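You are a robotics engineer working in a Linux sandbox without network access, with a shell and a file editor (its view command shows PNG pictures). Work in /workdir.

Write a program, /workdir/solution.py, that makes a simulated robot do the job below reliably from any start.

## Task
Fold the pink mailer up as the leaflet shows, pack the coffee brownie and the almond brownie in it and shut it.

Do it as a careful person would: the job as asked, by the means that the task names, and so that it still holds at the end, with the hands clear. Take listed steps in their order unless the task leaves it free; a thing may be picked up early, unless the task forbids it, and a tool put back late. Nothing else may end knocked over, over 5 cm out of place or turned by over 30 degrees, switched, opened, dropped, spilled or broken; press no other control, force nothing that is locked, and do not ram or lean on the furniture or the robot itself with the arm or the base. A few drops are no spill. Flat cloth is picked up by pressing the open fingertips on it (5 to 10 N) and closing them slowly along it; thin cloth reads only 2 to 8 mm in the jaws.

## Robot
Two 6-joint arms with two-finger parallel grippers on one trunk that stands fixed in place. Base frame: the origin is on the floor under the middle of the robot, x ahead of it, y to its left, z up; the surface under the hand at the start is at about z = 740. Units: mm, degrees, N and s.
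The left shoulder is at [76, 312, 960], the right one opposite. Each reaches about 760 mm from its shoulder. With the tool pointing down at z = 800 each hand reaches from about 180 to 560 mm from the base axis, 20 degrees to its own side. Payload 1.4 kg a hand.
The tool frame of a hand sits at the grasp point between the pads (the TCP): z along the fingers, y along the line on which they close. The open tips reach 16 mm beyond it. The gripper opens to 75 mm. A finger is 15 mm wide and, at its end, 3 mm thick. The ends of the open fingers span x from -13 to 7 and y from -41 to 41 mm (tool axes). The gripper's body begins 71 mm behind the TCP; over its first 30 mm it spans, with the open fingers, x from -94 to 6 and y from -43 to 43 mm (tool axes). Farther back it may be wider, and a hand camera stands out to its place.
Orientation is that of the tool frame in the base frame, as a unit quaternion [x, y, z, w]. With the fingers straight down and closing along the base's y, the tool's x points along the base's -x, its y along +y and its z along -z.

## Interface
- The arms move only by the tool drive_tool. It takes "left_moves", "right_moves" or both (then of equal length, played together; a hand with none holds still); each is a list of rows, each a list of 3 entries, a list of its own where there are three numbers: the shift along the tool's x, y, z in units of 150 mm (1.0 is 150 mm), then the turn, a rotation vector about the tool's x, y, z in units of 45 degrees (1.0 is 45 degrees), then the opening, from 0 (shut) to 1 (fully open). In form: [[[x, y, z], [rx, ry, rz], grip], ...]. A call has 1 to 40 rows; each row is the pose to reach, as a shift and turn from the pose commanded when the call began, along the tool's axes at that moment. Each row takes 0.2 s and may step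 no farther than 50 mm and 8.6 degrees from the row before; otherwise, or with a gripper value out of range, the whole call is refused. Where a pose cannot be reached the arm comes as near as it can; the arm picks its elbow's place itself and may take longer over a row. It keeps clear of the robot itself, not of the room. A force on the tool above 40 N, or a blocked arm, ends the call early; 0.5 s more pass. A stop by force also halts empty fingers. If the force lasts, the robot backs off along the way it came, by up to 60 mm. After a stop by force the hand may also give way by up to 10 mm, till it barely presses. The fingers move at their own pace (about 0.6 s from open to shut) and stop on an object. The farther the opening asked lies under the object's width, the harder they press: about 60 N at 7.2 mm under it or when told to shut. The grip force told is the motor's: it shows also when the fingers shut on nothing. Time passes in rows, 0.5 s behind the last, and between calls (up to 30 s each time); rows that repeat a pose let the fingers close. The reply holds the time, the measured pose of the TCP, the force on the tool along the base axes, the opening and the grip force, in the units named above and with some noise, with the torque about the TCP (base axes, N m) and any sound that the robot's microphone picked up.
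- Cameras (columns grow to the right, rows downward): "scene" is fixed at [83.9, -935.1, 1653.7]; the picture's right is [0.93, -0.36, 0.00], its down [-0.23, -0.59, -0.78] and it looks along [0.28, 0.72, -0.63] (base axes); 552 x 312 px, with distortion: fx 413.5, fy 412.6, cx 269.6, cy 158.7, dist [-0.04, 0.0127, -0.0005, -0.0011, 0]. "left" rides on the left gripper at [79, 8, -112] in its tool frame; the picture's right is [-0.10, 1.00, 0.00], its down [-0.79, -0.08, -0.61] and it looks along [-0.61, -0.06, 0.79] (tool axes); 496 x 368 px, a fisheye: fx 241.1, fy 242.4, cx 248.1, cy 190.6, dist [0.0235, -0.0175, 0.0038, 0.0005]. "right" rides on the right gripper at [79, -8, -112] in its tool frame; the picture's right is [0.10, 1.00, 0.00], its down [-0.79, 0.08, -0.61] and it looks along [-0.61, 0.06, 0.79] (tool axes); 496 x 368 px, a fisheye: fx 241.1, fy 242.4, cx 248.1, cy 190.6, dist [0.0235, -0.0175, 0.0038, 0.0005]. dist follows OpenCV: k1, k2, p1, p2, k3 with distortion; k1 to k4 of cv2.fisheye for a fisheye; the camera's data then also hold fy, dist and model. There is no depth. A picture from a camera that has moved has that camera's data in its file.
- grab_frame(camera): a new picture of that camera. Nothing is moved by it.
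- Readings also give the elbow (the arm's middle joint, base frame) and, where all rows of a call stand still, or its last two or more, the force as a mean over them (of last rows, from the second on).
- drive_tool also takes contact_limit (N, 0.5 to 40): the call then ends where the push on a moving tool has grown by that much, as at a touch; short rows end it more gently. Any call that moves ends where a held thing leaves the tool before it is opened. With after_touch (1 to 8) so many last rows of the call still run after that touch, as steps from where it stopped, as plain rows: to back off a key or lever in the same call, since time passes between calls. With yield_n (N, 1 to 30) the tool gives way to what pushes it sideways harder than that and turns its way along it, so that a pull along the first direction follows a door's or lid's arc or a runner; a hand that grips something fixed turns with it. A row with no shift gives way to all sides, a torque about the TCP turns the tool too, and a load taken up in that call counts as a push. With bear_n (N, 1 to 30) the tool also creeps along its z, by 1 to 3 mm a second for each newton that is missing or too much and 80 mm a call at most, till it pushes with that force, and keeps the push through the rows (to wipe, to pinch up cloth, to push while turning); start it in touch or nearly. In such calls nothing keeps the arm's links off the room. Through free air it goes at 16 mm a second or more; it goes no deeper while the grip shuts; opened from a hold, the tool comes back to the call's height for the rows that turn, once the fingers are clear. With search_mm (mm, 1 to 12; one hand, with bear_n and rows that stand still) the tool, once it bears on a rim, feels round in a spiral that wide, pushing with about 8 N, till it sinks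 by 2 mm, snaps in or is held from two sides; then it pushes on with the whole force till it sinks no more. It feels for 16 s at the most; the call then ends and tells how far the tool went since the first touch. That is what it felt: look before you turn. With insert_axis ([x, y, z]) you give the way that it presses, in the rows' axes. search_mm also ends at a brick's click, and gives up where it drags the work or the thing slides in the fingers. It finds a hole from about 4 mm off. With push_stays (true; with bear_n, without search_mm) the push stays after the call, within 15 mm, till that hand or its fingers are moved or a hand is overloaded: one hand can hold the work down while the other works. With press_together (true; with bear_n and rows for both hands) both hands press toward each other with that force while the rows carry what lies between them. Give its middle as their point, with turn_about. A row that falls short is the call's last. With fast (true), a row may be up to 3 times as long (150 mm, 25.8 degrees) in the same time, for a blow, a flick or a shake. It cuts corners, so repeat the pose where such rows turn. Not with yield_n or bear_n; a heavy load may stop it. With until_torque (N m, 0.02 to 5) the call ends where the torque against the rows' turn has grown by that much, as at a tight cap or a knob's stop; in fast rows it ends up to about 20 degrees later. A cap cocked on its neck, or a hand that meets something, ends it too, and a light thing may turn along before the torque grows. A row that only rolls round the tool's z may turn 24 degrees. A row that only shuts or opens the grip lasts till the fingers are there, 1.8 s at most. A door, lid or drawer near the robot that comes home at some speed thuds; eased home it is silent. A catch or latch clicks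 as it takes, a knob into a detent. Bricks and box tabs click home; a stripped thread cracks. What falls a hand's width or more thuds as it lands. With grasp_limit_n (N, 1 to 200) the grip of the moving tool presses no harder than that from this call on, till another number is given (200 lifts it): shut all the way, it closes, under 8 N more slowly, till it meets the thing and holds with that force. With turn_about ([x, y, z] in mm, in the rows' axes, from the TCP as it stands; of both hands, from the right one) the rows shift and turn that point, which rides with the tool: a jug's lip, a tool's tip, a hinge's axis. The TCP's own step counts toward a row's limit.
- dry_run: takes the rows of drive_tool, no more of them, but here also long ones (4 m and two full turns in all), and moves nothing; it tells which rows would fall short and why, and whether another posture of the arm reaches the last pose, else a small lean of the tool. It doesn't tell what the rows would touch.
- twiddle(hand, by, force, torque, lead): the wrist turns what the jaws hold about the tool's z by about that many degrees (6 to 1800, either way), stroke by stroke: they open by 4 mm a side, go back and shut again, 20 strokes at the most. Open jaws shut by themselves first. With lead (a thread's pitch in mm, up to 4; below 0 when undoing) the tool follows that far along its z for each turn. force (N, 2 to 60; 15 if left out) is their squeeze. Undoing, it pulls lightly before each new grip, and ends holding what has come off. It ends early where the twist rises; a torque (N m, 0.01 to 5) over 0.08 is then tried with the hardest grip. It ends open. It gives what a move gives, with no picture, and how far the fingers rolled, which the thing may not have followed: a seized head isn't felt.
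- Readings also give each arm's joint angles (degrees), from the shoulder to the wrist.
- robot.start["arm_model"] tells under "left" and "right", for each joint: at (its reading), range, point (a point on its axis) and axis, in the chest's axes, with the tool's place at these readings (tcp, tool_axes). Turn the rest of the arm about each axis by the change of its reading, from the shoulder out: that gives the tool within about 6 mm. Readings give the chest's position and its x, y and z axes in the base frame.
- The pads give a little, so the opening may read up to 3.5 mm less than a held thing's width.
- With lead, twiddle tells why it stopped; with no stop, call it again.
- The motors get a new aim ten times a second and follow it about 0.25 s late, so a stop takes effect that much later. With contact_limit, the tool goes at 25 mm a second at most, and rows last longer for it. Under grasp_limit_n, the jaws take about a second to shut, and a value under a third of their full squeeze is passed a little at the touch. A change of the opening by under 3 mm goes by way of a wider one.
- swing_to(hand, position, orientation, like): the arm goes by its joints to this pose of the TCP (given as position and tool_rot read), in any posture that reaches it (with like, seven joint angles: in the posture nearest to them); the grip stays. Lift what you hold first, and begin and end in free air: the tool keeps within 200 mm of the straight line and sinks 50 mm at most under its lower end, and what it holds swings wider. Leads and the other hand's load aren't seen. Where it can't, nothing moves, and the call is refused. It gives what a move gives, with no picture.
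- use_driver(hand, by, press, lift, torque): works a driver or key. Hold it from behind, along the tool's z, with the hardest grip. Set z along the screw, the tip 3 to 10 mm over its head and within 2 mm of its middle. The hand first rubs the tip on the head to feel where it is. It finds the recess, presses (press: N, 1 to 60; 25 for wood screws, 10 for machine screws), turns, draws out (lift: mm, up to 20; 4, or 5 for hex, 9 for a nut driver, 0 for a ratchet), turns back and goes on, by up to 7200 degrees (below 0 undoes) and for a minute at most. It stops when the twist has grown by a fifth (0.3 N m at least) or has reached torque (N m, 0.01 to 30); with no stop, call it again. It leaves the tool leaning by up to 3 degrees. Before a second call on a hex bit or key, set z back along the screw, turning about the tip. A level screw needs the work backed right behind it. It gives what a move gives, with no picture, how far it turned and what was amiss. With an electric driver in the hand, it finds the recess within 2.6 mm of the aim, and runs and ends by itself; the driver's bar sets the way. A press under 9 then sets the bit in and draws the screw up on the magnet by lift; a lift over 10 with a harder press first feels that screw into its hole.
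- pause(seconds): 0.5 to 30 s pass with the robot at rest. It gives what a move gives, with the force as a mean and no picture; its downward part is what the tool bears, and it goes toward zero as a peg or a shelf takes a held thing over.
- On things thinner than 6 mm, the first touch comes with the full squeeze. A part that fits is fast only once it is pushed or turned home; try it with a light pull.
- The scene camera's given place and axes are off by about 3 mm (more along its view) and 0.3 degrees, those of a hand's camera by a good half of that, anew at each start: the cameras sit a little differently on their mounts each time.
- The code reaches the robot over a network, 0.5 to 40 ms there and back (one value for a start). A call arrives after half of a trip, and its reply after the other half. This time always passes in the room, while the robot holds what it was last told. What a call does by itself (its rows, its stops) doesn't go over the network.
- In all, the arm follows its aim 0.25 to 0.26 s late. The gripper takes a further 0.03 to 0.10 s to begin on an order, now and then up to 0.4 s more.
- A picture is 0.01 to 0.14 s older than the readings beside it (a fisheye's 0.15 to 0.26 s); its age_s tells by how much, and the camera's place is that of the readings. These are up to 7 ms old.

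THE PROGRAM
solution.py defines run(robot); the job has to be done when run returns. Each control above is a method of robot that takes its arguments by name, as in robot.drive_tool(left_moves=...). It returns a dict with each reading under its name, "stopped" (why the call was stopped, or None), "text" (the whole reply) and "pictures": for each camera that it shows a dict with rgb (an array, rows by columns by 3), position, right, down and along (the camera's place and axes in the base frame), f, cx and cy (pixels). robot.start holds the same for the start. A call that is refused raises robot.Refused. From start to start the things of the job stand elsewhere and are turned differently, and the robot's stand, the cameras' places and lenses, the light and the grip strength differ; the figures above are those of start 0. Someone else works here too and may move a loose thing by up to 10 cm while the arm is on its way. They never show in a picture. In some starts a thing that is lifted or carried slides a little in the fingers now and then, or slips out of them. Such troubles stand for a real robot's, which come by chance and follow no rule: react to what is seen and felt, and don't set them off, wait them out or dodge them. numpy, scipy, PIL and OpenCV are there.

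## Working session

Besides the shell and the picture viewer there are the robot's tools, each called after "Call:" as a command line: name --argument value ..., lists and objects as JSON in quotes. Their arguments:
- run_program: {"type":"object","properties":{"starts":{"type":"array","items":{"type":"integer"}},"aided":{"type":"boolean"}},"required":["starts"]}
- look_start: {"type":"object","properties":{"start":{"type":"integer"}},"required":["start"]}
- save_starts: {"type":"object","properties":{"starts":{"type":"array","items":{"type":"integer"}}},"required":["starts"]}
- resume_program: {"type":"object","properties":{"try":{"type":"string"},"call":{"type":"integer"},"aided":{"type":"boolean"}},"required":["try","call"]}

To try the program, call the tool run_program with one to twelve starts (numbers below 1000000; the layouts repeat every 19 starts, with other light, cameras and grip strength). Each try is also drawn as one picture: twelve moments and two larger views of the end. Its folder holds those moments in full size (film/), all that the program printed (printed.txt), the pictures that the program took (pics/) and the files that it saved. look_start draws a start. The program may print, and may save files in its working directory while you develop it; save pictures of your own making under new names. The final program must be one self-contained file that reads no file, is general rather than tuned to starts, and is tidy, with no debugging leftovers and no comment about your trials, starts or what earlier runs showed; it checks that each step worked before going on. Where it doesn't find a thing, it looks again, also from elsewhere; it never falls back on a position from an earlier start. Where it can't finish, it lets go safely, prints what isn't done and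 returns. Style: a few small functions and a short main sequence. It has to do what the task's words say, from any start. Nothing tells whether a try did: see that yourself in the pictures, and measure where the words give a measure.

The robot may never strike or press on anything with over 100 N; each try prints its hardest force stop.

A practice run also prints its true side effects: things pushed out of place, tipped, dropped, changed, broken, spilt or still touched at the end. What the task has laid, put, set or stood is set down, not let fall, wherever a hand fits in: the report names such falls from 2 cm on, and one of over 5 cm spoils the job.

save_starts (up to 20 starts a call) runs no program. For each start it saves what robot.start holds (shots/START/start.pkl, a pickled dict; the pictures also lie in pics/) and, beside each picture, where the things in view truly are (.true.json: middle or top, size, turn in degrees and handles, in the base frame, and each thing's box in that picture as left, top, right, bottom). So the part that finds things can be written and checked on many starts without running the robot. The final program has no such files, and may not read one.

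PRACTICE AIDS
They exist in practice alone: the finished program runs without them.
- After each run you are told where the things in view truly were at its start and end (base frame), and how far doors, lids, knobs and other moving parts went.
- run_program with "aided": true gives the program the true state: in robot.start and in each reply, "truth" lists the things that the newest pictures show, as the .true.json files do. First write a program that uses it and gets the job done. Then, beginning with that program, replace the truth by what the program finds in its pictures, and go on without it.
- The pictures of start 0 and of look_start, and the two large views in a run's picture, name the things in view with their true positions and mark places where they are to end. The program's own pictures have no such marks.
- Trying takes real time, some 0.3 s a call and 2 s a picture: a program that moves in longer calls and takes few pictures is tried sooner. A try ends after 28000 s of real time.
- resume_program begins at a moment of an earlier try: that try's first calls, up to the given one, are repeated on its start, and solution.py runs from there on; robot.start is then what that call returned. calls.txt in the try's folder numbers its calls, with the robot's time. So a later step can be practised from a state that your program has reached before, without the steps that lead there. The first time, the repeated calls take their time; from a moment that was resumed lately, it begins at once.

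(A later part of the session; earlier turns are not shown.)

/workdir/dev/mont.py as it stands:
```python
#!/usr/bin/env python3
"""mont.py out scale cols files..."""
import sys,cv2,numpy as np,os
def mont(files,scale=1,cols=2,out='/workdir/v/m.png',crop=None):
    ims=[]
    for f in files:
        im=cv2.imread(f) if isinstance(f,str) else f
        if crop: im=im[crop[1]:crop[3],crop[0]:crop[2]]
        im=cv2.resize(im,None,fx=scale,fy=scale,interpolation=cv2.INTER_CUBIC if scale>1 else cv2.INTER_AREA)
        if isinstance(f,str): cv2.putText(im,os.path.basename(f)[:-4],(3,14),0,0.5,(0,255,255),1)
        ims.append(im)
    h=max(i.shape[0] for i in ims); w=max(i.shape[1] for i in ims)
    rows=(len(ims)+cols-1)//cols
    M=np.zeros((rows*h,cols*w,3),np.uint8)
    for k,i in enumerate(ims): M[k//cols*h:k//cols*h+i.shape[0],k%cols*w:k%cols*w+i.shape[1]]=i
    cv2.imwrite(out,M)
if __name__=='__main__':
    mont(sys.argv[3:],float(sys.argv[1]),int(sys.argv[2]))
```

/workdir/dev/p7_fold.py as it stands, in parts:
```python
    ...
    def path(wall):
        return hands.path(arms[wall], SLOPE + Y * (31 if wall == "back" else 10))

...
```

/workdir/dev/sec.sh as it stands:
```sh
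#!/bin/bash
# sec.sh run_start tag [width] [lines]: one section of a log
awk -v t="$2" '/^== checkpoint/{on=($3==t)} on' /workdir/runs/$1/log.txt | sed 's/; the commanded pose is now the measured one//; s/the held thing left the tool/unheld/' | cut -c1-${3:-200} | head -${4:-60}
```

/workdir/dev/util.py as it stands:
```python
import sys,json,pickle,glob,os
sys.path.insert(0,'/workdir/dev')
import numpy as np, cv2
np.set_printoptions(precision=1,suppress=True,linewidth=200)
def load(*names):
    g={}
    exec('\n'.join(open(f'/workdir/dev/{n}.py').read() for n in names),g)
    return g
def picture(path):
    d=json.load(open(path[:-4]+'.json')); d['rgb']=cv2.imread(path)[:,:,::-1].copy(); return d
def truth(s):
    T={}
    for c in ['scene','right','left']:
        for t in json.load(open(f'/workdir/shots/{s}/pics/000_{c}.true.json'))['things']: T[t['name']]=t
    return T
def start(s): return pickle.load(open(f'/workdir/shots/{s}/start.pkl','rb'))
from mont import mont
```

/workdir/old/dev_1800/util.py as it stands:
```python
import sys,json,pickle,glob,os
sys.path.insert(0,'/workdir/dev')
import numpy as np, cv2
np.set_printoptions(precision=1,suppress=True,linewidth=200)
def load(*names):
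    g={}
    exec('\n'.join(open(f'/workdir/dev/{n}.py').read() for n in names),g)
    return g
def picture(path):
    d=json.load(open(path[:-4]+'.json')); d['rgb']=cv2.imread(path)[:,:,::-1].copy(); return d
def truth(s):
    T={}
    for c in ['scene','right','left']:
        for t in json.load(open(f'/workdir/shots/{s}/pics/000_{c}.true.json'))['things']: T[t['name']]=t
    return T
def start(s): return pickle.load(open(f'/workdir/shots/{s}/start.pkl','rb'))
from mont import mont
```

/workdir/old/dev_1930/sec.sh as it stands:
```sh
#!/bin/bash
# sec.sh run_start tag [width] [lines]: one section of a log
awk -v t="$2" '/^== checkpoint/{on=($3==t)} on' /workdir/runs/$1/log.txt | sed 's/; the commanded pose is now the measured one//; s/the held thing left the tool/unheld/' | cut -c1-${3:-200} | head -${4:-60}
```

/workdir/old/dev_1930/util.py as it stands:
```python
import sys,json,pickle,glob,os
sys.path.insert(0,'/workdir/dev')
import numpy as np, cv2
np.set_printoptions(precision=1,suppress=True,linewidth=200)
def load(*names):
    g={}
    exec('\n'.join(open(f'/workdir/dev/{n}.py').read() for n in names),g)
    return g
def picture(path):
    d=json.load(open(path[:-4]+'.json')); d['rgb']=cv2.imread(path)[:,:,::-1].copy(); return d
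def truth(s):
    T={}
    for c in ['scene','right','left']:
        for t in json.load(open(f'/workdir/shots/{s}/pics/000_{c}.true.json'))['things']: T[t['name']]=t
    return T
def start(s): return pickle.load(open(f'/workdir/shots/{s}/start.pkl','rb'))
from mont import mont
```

```bash
cd /workdir; python3 - <<'E'
import sys; sys.path.insert(0,'dev')
from util import *
a=cv2.imread('runs/049_start18/film/09_776s.png'); b=cv2.imread('runs/049_start16/film/09_764s.png'); print(a.shape)
mont([a,b],1.2,2)
E
grep -h "joint" runs/049_start2/printed.txt | head -3; dev/sec.sh 049_start16 raise_sides 190 24 | tail -14
```

```text
(400, 640, 3)
#332 rim 7 14 0:  | r tip(115,-46,58) off(19,-4,-8) F(-5,0,-14) g8
  #333 t=707.6 ['the left forearm leant on something, up to 7 N'] @ press_rim:3<lock_side:6<raise_side:10
#333 rim 10.2 25 -2:  | r tip(115,-48,55) off(20,-6,-11) F(-5,-1,-23) g10
  #334 t=711.7 ['the left forearm leant on something, up to 7 N'] @ lock_side:7<raise_side:10<raise_sides:1
#335 rim 7 14 -3:  | l tip(-149,-3,119) off(-2,3,0) F(0,-1,0) g48 | r tip(111,-46,57) off(15,-4,-9) F(-3,-1,-12) g6
#336 rim 10.2 27 -3:  | r tip(113,-48,54) off(17,-6,-12) F(-4,-1,-24) g10
#337 rim 7 14 -6:  | r tip(110,-46,57) off(15,-3,-8) F(-3,-1,-12) g6
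#338 rim 10.2 28 -6:  | r tip(112,-49,54) off(16,-7,-12) F(-3,-1,-24) g10
#339 rim 7 14 -3:  | r tip(112,-47,58) off(18,-3,-7) F(-5,0,-14) g7
#340 rim 10.2 29.5 -3:  | l tip(-149,-2,120) off(-2,4,1) F(1,-1,0) g48 | r tip(117,-51,53) off(21,-9,-12) F(-5,1,-29) g10
#341 rim 7 14 -6:  | r tip(111,-46,58) off(14,-5,-9) F(-3,-1,-12) g6
#342 rim 10.2 30 -6:  | r tip(113,-51,52) off(17,-9,-13) F(-3,-1,-26) g10
#343 rim 7 14 0:  | r tip(114,-47,58) off(20,-4,-7) F(-6,1,-16) g7
#344 rim 10.2 28 0:  | r tip(118,-51,54) off(23,-9,-12) F(-6,2,-30) g10
```

View /workdir/v/m.png

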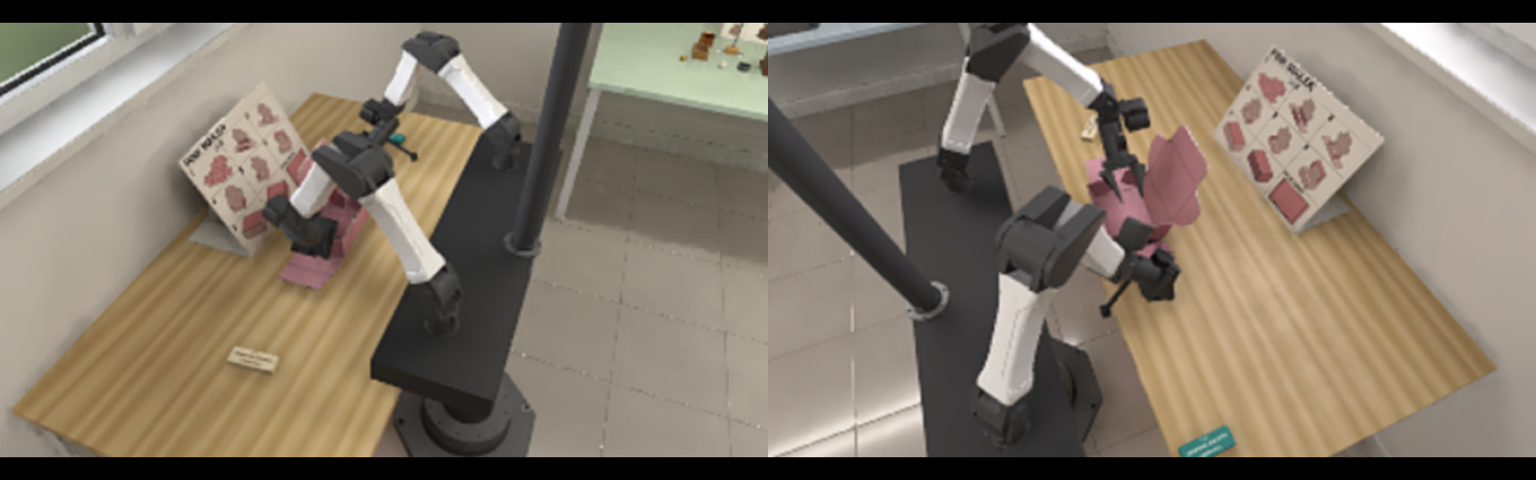

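```bash
cd /workdir; ls; ls dev; wc -l dev/p*.py
```

```text
dev
geo_truth.py
old
pics
runs
shots
sim
solution.py
start0
v
a_balls.py
a_err.py
a_fric.py
a_grip.py
a_ident.py
a_outl.py
a_views.py
all.py
balls.py
bot0.py
cam.py
chain.py
draw.py
dry.py
e1.py
e10.py
e11.py
e12.py
e13.py
e14.py
e15.py
e16.py
e17.py
e18.py
e19.py
e2.py
e20.py
e21.py
e22.py
e23.py
e24.py
e25.py
e3.py
e4.py
e5.py
e6.py
e7.py
e8.py
e9.py
e_ident.py
e_views.py
ed1.py
ed2.py
f.sh
fits.py
g.sh
geo.py
harness.py
kin.py
last.sh
loc.py
log.sh
mk.py
mont.py
old_p6.txt
old_p7.txt
old_seat.txt
outl0.py
p1_math.py
p2_arm.py
p3_cam.py
p4_model.py
p5_see.py
p6_moves.py
p6z_look.py
p7_fold.py
p8_pack.py
p9_lid.py
p9z_main.py
pics.py
rect0.py
sec.sh
sim.py
spheres.py
steps.py
sub.py
t1.py
t_arm.py
util.py
   99 dev/p1_math.py
  314 dev/p2_arm.py
   48 dev/p3_cam.py
   80 dev/p4_model.py
  164 dev/p5_see.py
   62 dev/p6_moves.py
  140 dev/p6z_look.py
  219 dev/p7_fold.py
  138 dev/p8_pack.py
   92 dev/p9_lid.py
  113 dev/p9z_main.py
   13 dev/pics.py
 1482 total
```

```bash
cd /workdir/dev; cat p1_math.py p2_arm.py p3_cam.py p4_model.py
```

```text
"""Folds the mailer blank into a box, packs both brownies and shuts the lid. Units: mm, degrees, N."""
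import re
from contextlib import suppress

import cv2
import numpy as np
from scipy.spatial.transform import Rotation

X, Y, Z = np.eye(3)


class NotDone(Exception):
    """A step of the job could not be finished."""


class Bumped(NotDone):
    """A force cut a move short."""


# ---------------------------------------------------------------- poses

def unit(v):
    v = np.asarray(v, float)
    return v / np.linalg.norm(v)


def sin(degrees):
    return np.sin(np.radians(degrees))


def cos(degrees):
    return np.cos(np.radians(degrees))


def heading(v):
    return np.degrees(np.arctan2(v[1], v[0]))


def wrap(degrees):
    return (degrees + 180) % 360 - 180


def turn(vector):
    """The rotation matrix of a rotation vector."""
    return cv2.Rodrigues(np.radians(np.asarray(vector, float)))[0]


def turn_of(R):
    return Rotation.from_matrix(R).as_rotvec(degrees=True)


def pose(p=(0, 0, 0), R=None):
    T = np.eye(4)
    T[:3, 3] = p
    if R is not None:
        T[:3, :3] = R
    return T


def nudge(x):
    return pose(x[:3], turn(x[3:6]))


def inv(T):
    return pose(-T[:3, :3].T @ T[:3, 3], T[:3, :3].T)


def apply(T, p):
    return np.asarray(p, float) @ T[:3, :3].T + T[:3, 3]


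def hinge(point, vector):
    R = turn(vector)
    return pose(np.asarray(point, float) - R @ np.asarray(point, float), R)


def apart(A, B):
    """The shift and the turn that lead from pose A to pose B."""
    return np.r_[B[:3, 3] - A[:3, 3], turn_of(B[:3, :3] @ A[:3, :3].T)]


def between(A, B, share):
    d = share * apart(A, B)
    return pose(A[:3, 3] + d[:3], turn(d[3:]) @ A[:3, :3])


def facing(along, camera):
    """The tool's orientation with the fingers along one direction and the camera's side towards another."""
    z = unit(along)
    x = unit(np.asarray(camera, float) - z * np.dot(camera, z))
    return np.column_stack([x, np.cross(z, x), z])


def slopes(function, x, step=0.01):
    """A function's value and its derivatives."""
    value = function(x)
    return value, np.array([(function(x + step * e) - value) / step for e in np.eye(len(x))]).T


# ---------------------------------------------------------------- arms

SHOULDER, UPPER, FORE, CRANK, WRIST = 20.0, 264.0, 252.25, 13.772, 73.8
WRIST_IN_TOOL = np.array([-44.0, 0.0, -166.55])
TIP = np.array([0.0, 0.0, 16.0])
LOW = np.array([-148, -88, 2, -88, 2, -118]) + 3.0
HIGH = np.array([173, 118, 175, 88, 178, 118]) - 3.0
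FRICTION = np.array([0.25, 0.95, 0.75, 0.55, 0.55, 0.55])
STIFFNESS = np.array([80, 80, 80, 10, 10, 10]) * 1000 * np.pi / 180
ERROR_SPREAD = np.r_[[2.5] * 6, 15, 15, 5, 0.7, 0.7, 0.7, 1.2, 1.2, 1.2, 0.2, 0.2, 0.2, 0.3, 0.3, 0.3, [0.15] * 6]
FLIP = np.diag([-1.0, 1.0, -1.0])
ROBOT = pose([0, 0, 741.5], turn(Z * -90))


def loads(q):
    """The shares of their greatest weight that the three pitch joints bear."""
    hand = 1.7 * sin(q[1] + q[2] + q[3])
    fore = hand + 5.2 * sin(q[1] + q[2] - CRANK)
    return np.array([(fore + 8.5 * sin(q[1])) / 12, fore / 6, hand / 1.7])


class Arm:
    """One arm: its kinematics, the errors of its readings and what it was last told."""

    def __init__(self, start, name):
        self.name, self.side = name, 1 if name == "right" else -1
        chest = pose(start["chest position"], Rotation.from_matrix(np.array(start["chest axes"]).T).as_matrix())
        self.base = chest @ pose([60, -300 * self.side, 0])
        self.mirror = np.diag([1.0, self.side, 1.0, 1.0])
        self.error = np.zeros(len(ERROR_SPREAD))
        self.sights = []
        self.lead, self.drag, self.push, self.grip = np.zeros(6), np.zeros((2, 6)), np.zeros(3), 1.0
        self.command, self.point = None, TIP
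        self.read(start)
        self.q, self.mount = self.angles, inv(self.reading) @ Camera(start["pictures"][name]).pose

    def read(self, reply):
        self.reading = pose(reply[self.name + "_position"], Rotation.from_quat(reply[self.name + "_tool_rot"]).as_matrix())
        self.angles = self.inverse(self.reading)
        self.gap = reply[self.name + "_finger_gap"]
        self.force = np.array(reply[self.name + "_contact_force"])

    def rest(self):
        self.command, self.q, self.lead, self.push = self.reading, self.angles, np.zeros(6), np.zeros(3)

    def forward(self, q):
        pitch, fore = q[1] + q[2] + q[3] - 180, q[1] + q[2] - CRANK
        out = SHOULDER + UPPER * sin(q[1]) + FORE * sin(fore) - WRIST * sin(pitch)
        up = UPPER * cos(q[1]) + FORE * cos(fore) - WRIST * cos(pitch)
        R = turn(Z * q[0]) @ turn(Y * pitch) @ turn(X * (90 - q[4])) @ turn(Z * -q[5]) @ FLIP
        T = pose(np.array([out * cos(q[0]), out * sin(q[0]), up]) - R @ WRIST_IN_TOOL, R)
        return self.base @ self.mirror @ T @ self.mirror

    def inverse(self, T):
        """The joint angles for a pose as it is read; they may lie beyond the limits."""
        T = self.mirror @ inv(self.base) @ T @ self.mirror
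        wrist = apply(T, WRIST_IN_TOOL)
        swing = heading(wrist)
        M = turn(Z * -swing) @ T[:3, :3] @ FLIP
        pitch, lean = np.degrees([np.arctan2(M[0, 2], M[2, 2]), np.arcsin(np.clip(-M[1, 2], -1, 1))])
        out = np.hypot(*wrist[:2]) - SHOULDER + WRIST * sin(pitch)
        up = wrist[2] + WRIST * cos(pitch)
        bend = np.degrees(np.arccos(np.clip((out ** 2 + up ** 2 - UPPER ** 2 - FORE ** 2) / (2 * UPPER * FORE), -1, 1)))
        raised = heading([up, out]) - heading([UPPER + FORE * cos(bend), FORE * sin(bend)])
        elbow = bend + CRANK
        return np.array([swing, raised, elbow, pitch + 180 - raised - elbow, 90 - lean, -heading([M[1, 1], M[1, 0]])])

    def slack(self, q, lead, error):
        return error[:6] + np.r_[0, error[18:21] * loads(q), 0, 0] + error[21:27] * lead

    def truly(self, q, lead=None, error=None):
        """Where the tool really is when the joints read q."""
        error = self.error if error is None else error
        slack = self.slack(q, self.lead if lead is None else lead, error)
        return self.base @ nudge(error[6:12]) @ inv(self.base) @ self.forward(q + slack)

    def joints_for(self, T):
        """The readings at which the tool really is at this pose."""
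        q = self.inverse(self.base @ inv(nudge(self.error[6:12])) @ inv(self.base) @ T)
        return q - self.slack(q, self.lead, self.error)

    def room(self, T):
        """By how many degrees the joints stay within their limits at this pose."""
        q = self.joints_for(T)
        return min((q - LOW).min(), (HIGH - q).min(), q[2] - CRANK - 8)

    @property
    def aim(self):
        return self.truly(self.q)

    @property
    def place(self):
        return self.truly(self.angles)

    def felt(self):
        """The force with which the tool pushes, by how far it has stayed behind its aim."""
        J = slopes(lambda q: apply(self.forward(q), self.point), self.q)[1]
        give = J @ np.diag(180 / np.pi / STIFFNESS) @ J.T
        return self.push + np.linalg.solve(give, apply(self.aim, self.point) - apply(self.place, self.point))

    def camera_pose(self, q, lead, error):
        return self.truly(q, lead, error) @ self.mount @ nudge(error[12:18])

    def calibrate(self, seen, spread):
        """Fits the errors of the readings to the camera poses that were seen, if this new one agrees with the others."""
        def misfit(x):
            rows = [weight @ apart(np.eye(4), inv(T) @ self.camera_pose(q, lead, x)) for q, lead, T, weight in sights]
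            return np.concatenate(rows + [x / ERROR_SPREAD])

        sights, error = self.sights + [(self.angles, self.lead, seen, np.linalg.cholesky(np.linalg.inv(spread)).T)], self.error
        for _ in range(3):
            value, J = slopes(misfit, error)
            error = error - np.linalg.lstsq(J, value, rcond=None)[0]
        self.misfit = (misfit(error) ** 2).sum()
        if self.misfit < 30 + 20 * len(sights):
            self.sights, self.error = sights, error

    def row(self, q, grip, push, point):
        """The next commanded pose: it leads the joints by their friction and by the force that is asked."""
        self.lead = np.clip(self.lead + (q - self.q) / 0.15, -1, 1)
        self.q, self.grip, self.push, self.point = q, grip, push, point
        told = q + self.lead * FRICTION * np.r_[1, 0.6 + 0.7 * loads(q)[0], 1, 1, 1, 1]
        told = told + (self.drag[0] * (1 - self.lead) + self.drag[1] * (1 + self.lead)) / 2
        if push.any():
            told = told + slopes(lambda a: apply(self.forward(a), point), q)[1].T @ push * 180 / np.pi / STIFFNESS
        return self.forward(np.clip(told, LOW - 2, HIGH + 2))

    def learn(self, moved):
        """Takes what is left of a free move as friction, and leads each joint towards its aim again."""
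        short = self.q - self.angles
        for j in np.flatnonzero((moved * self.lead > 0.1) | (short * self.lead > 0.1)):
            if abs(self.lead[j]) > 0.9:
                way = int(self.lead[j] > 0)
                self.drag[way, j] = np.clip(self.drag[way, j] + 0.8 * short[j], -1, 1)
        self.lead = np.where(abs(short) > 0.2, np.sign(short), self.lead)


def spot(p, lean=(0, 0), camera=-90):
    """A fingertip's pose: its place, how far the hand leans towards x and y, and the heading of the camera's side."""
    along = -np.r_[np.tan(np.radians(lean)), 1]
    return pose(p, facing(along, [cos(camera), sin(camera), 0]))


class Path:
    """The rows of one arm, from where it was last sent.

    They are given as poses of a point of the tool in a frame whose x points to the arm's own side.
    """

    def __init__(self, arm, frame=ROBOT, tip=TIP):
        self.arm, self.rows, self.q, self.grip = arm, [], arm.q, arm.grip
        self.frame, self.tool = frame @ np.diag([arm.side, 1, 1, 1]), pose(-np.asarray(tip, float)) @ arm.mirror
        self.T, self.push = self.local(arm.aim), arm.push @ self.frame[:3, :3]

    def local(self, T):
        return inv(self.frame) @ T @ inv(self.tool)

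    def joints(self, T):
        return self.arm.joints_for(self.frame @ T @ self.tool)

    def room(self, T):
        return self.arm.room(self.frame @ T @ self.tool)

    def add(self, q):
        self.q = np.clip(q, LOW, HIGH)
        self.rows.append((self.q, self.grip, self.frame[:3, :3] @ self.push, inv(self.tool)[:3, 3]))

    def to(self, goal=None, pace=30.0, push=None, rows=1):
        """A straight move, at so many mm a row, while the force at the point changes to the one given."""
        start, first = self.T, self.push
        goal = start if goal is None else goal
        push = first if push is None else np.asarray(push, float)
        d = apart(start, goal)
        n = int(np.ceil(max(rows, np.linalg.norm(d[:3]) / pace, np.linalg.norm(d[3:]) / min(6, pace / 2.5),
                            np.linalg.norm(push - first) / 3) - 1e-6))
        for i in range(1, n + 1):
            self.push = first + (push - first) * i / n
            self.add(self.joints(between(start, goal, i / n)))
        self.T = goal
        return self

    def by(self, shift, **how):
        return self.to(pose(shift) @ self.T, **how)

    def swing(self, goal):
        """A move by the joints, which never sinks under its lower end."""
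        first, last = self.q, np.clip(self.joints(goal), LOW, HIGH)
        trail = [self.arm.truly(first + (last - first) * s) for s in np.linspace(0, 1, 9)]
        steps = np.array([apart(a, b) for a, b in zip(trail, trail[1:])]).reshape(8, 2, 3)
        n = int(8 * (np.linalg.norm(steps, axis=2) / [34, 6]).max()) + 1
        for i in range(1, n + 1):
            T = self.local(self.arm.truly(first + (last - first) * i / n))
            T[2, 3] = max(T[2, 3], min(self.T[2, 3], goal[2, 3]))
            self.add(self.joints(T))
        self.T = goal
        return self

    def jaws(self, gap, rows=0):
        self.grip = float(np.clip(gap / 75, 0, 1))
        return self.wait(rows)

    def wait(self, rows):
        for _ in range(rows):
            self.add(self.q)
        return self


class Hands:
    """Both arms, the calls that move them, and what is known of the things on the table."""

    def __init__(self, robot):
        self.robot, self.heard = robot, ""
        self.both = self.left, self.right = Arm(robot.start, "left"), Arm(robot.start, "right")
        self.box, self.angles, self.locked = None, dict.fromkeys(PANELS, 0), set()
        self.brownies, self.far, self.station = {}, None, None

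    def path(self, arm, tip=TIP):
        return Path(arm, self.box, tip)

    def other(self, arm):
        return self.left if arm is self.right else self.right

    def nearest(self, p):
        return self.right if p[1] < 0 else self.left

    def heed(self, reply):
        self.reply = reply
        self.heard += " ".join(re.findall("heard: (.*)", reply["text"]))
        for arm in self.both:
            arm.read(reply)

    def anchor(self, arm):
        """Sends an arm to where it is, so that its commanded pose is known again."""
        arm.command = arm.reading
        self.heed(self.robot.swing_to(hand=arm.name, position=arm.command[:3, 3].tolist(),
                                      orientation=Rotation.from_matrix(arm.command[:3, :3]).as_quat().tolist()))

    def send(self, rows, **options):
        """Drives through the first of these poses in one call; gives the ones that are left."""
        arms, steps = list(rows[0]), []
        for arm in arms:
            if arm.command is None:
                self.anchor(arm)
        last = {arm: arm.command for arm in arms}
        for row in rows:
            n = int((np.linalg.norm([apart(last[arm], row[arm][0]).reshape(2, 3) for arm in arms], axis=2) / [47, 7]).max()) + 1
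            steps += [{arm: (between(last[arm], row[arm][0], k / n), row[arm][1]) for arm in arms} for k in range(1, n + 1)]
            last = {arm: row[arm][0] for arm in arms}
        moves, count = {arm.name + "_moves": [] for arm in arms}, 0
        while count < min(40, len(steps)) and all(not m or np.linalg.norm(m[-1][1]) < 2.3 for m in moves.values()):
            for arm, (T, grip) in steps[count].items():
                D = inv(arm.command) @ T
                moves[arm.name + "_moves"].append([(D[:3, 3] / 150).tolist(), (turn_of(D[:3, :3]) / 45).tolist(), grip])
            count += 1
        self.heed(self.robot.drive_tool(**moves, **options))
        stopped = self.reply["stopped"] or ""
        unheld = re.search(r"row (\d+).*left the tool", stopped)
        if unheld:
            idle = {arm: (arm.command, arm.grip) for arm in self.both if arm.command is not None}
            for arm in self.both:
                arm.command = arm.reading
            return [{**idle, **row} for row in steps[min(int(unheld[1]), len(steps) - 1):]]
        if stopped:
            for arm in self.both:
                arm.rest()
            raise Bumped(stopped)
        for arm in arms:
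            arm.command = None if "out of reach" in self.reply["text"] else steps[count - 1][arm][0]
        return steps[count:]

    def play(self, *paths, **options):
        """Runs the paths side by side."""
        count = max(len(path.rows) for path in paths)
        for path in paths:
            path.wait(count - len(path.rows))
        rows = [{path.arm: (path.arm.row(*path.rows[i]), path.rows[i][1]) for path in paths} for i in range(count)]
        while rows:
            rows = self.send(rows, **options)

    def place(self, *paths, within=1.5):
        """Runs free moves and corrects their ends by the readings."""
        for _ in range(4):
            before = [path.arm.angles for path in paths]
            self.play(*[path.wait(2) for path in paths])
            off = [path.arm for path in paths if np.linalg.norm(apart(path.arm.place, path.arm.aim)[:3]) > within]
            for path, angles in zip(paths, before):
                lead = path.arm.lead
                path.arm.learn(path.arm.angles - angles)
                if path.arm not in off:
                    path.arm.lead = lead
            if not off:
                break
            paths = [Path(arm) for arm in off]

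    def settle(self):
        """Waits till both hands stand still, as pictures are older than the readings."""
        for _ in range(5):
            before = [arm.reading for arm in self.both]
            self.heed(self.robot.pause(seconds=0.5))
            if max(np.linalg.norm(apart(T, arm.reading) * [1, 1, 1, 4, 4, 4]) for T, arm in zip(before, self.both)) < 2:
                break

    def look(self, arm=None):
        """A picture from an arm's camera, with the pose at which it really is; else from the scene camera."""
        name = arm.name if arm else "scene"
        if arm:
            self.settle()
        camera = Camera(self.robot.grab_frame(camera=name)["pictures"][name])
        if arm:
            arm.angles = arm.inverse(camera.pose @ inv(arm.mount))
            camera.pose = arm.camera_pose(arm.angles, arm.lead, arm.error)
        return camera


# ---------------------------------------------------------------- cameras

class Camera:
    """A picture with its lens, its pose (x right, y down, z along the view) and the colours that matter."""

    def __init__(self, picture):
        self.focal = np.array([picture["f"], picture.get("fy", picture["f"])], float)
        self.centre = np.array([picture["cx"], picture["cy"]], float)
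        self.dist = np.array(picture.get("dist", np.zeros(5)), float)
        self.fisheye = picture.get("model") == "fisheye"
        axes = np.column_stack([picture["right"], picture["down"], picture["along"]])
        self.pose = pose(picture["position"], Rotation.from_matrix(axes).as_matrix())
        rgb = cv2.GaussianBlur(np.float32(picture["rgb"]), (0, 0), 0.7)
        red, green, blue = cv2.split(np.log(rgb + 12))
        self.lit = np.clip((rgb.max(2) / np.float32(np.percentile(rgb.max(2), 90)) - 0.27) / 0.15, 0, 1)
        self.light, self.pink, self.yellow = green, red + blue - 2 * green, green - blue
        wood = (self.lit > 0.9) & (self.yellow > np.percentile(self.yellow[self.lit > 0.9], 75))
        self.pink -= np.median(self.pink[wood])
        self.yellow -= np.median(self.yellow[wood])
        glare = np.clip((rgb[..., 0] - 235) / 15, 0, 1)
        self.card = np.clip((self.pink + 0.1 * glare - 0.27) / 0.1, -1, 1) * self.lit

    def pixels(self, p):
        """Pixels of points given in the camera's own frame."""
        k, r = self.dist, np.hypot(p[..., 0], p[..., 1]) + 1e-9
        theta = np.minimum(np.arctan2(r, p[..., 2]), 1.4 if self.fisheye else 1.1)
        if self.fisheye:
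            t2 = theta ** 2
            xy = p[..., :2] * (theta * (1 + t2 * (k[0] + t2 * (k[1] + t2 * (k[2] + t2 * k[3])))) / r)[..., None]
        else:
            x, y, r2 = p[..., 0] * np.tan(theta) / r, p[..., 1] * np.tan(theta) / r, np.tan(theta) ** 2
            g = 1 + r2 * (k[0] + r2 * (k[1] + r2 * k[4]))
            xy = np.stack([x * g + 2 * k[2] * x * y + k[3] * (r2 + 2 * x * x),
                           y * g + 2 * k[3] * x * y + k[2] * (r2 + 2 * y * y)], -1)
        return xy * self.focal + self.centre

    def project(self, points):
        return self.pixels(apply(inv(self.pose), points))

    def plan(self, image, xs, ys, level):
        """An image as seen from above, a row for each y."""
        return sample(image, self.project(np.dstack([*np.meshgrid(xs, ys), np.full((len(ys), len(xs)), level)])))


def sample(image, pixels):
    return cv2.remap(np.float32(image), np.float32(pixels), None, cv2.INTER_LINEAR)


# ---------------------------------------------------------------- the mailer
# Its frame: x to the right, y towards the lid, z up, from the middle of the floor's card.

TABLE, CARD = 740.0, 3.0
SIDE, END, HEIGHT = 98.3, 61.5, 63.0
EAR, RIM, INNER, LID, WING = 94.8, 161.5, 168.1, 244.2, 87.0


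def mirrored(half):
    return half + [(-x, y) for x, y in half[::-1]]


def panels():
    """Each panel's parent, a point and the axis of its crease, and its outline in the flat blank."""
    notch = [(0, -114.8), (7.1, -117.5), (10.5, -124.5)]
    parts = {"floor": (None, None, None, mirrored([(SIDE, -END), (SIDE, END)])),
             "front": ("floor", (0, -END), -X, mirrored(notch + [(EAR, -124.5), (EAR, -END)])),
             "back": ("floor", (0, END), X, mirrored([(EAR, END), (EAR, END + HEIGHT)])),
             "lid": ("back", (0, END + HEIGHT), X, mirrored([(WING, END + HEIGHT), (WING, LID)])),
             "tuck": ("lid", (0, LID), X, mirrored([(82.8, LID), (82.8, 284), (77, 295), (67, 301)]))}
    ear = [(EAR, 64), (153.2, 64), (153.2, 107.5), (128, 121.2), (EAR, 123.5)]
    wing = [(WING, 126), (107.5, 132.8), (126.3, 152), (141.7, 176.5), (141.7, 220), (WING, 238)]
    inner = [(INNER, 59.3), (230.4, 56.8), (230.4, 44), (233.2, 43), (233.2, 22), (230.4, 21)]
    for s in (1, -1):
        def part(parent, x, outline, flip=1):
            return parent, (s * x, 0), -s * Y, [(s * u, flip * v) for u, v in outline][::s * flip]

        parts["front ear", s] = part("front", EAR, ear, -1)
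        parts["back ear", s] = part("back", EAR, ear)
        parts["wing", s] = part("lid", WING, wing)
        parts["outer", s] = part("floor", SIDE, [(SIDE, -END), (RIM, -END), (RIM, END), (SIDE, END)])
        parts["rim", s] = part(("outer", s), RIM, [(RIM, -59.6), (INNER, -59.3), (INNER, 59.3), (RIM, 59.6)])
        parts["inner", s] = part(("rim", s), INNER, [(u, -v) for u, v in inner] + inner[::-1])
    return parts


PANELS = panels()


def folded(name, angles):
    """Takes points of a panel from the flat blank to where these angles put them."""
    parent, point, axis, _ = PANELS[name]
    if parent is None:
        return np.eye(4)
    return folded(parent, angles) @ hinge((*point, 0), axis * angles.get(name, 0))


def border(name, step):
    """Points all round a panel of the flat blank, and the outward directions there."""
    corners = np.pad(PANELS[name][3], ((0, 0), (0, 1)))
    return np.array([(a + (b - a) * share, unit(np.cross(b - a, Z))) for a, b in zip(corners, np.roll(corners, -1, 0)) if (a != b).any()
                     for share in np.linspace(0, 1, int(np.linalg.norm(b - a) / step) + 1, endpoint=False)]).transpose(1, 0, 2)


def cut_edge():
    """Points along the flat blank's outer edge, and the outward directions there."""
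    def on_card(p):
        return any(cv2.pointPolygonTest(np.float32(outline), tuple(p[:2]), False) >= 0 for *_, outline in PANELS.values())

    return np.array([(p + Z * CARD / 2, out) for name in PANELS for p, out in zip(*border(name, 3))
                     if not (on_card(p + out) or on_card(p + 5 * out))]).transpose(1, 0, 2)


BORDERS = {name: border(name, 30)[0] for name in PANELS}
OUTLINE, OUTWARD = cut_edge()
CONTENTS = np.array([(u, v, z) for u in (-66, 66) for v in (-46, 52) for z in (5, 22)])


def shape(box, angles):
    """The borders of all panels in the base frame."""
    poses = {None: box}
    for name, (parent, point, axis, _) in PANELS.items():
        poses[name] = poses[parent] @ hinge((*point, 0), axis * angles.get(name, 0)) if parent else box
    return [apply(poses[name], BORDERS[name]) for name in PANELS]


def lying(x, y, yaw):
    return pose([x, y, TABLE + CARD / 2], turn(Z * yaw))
```

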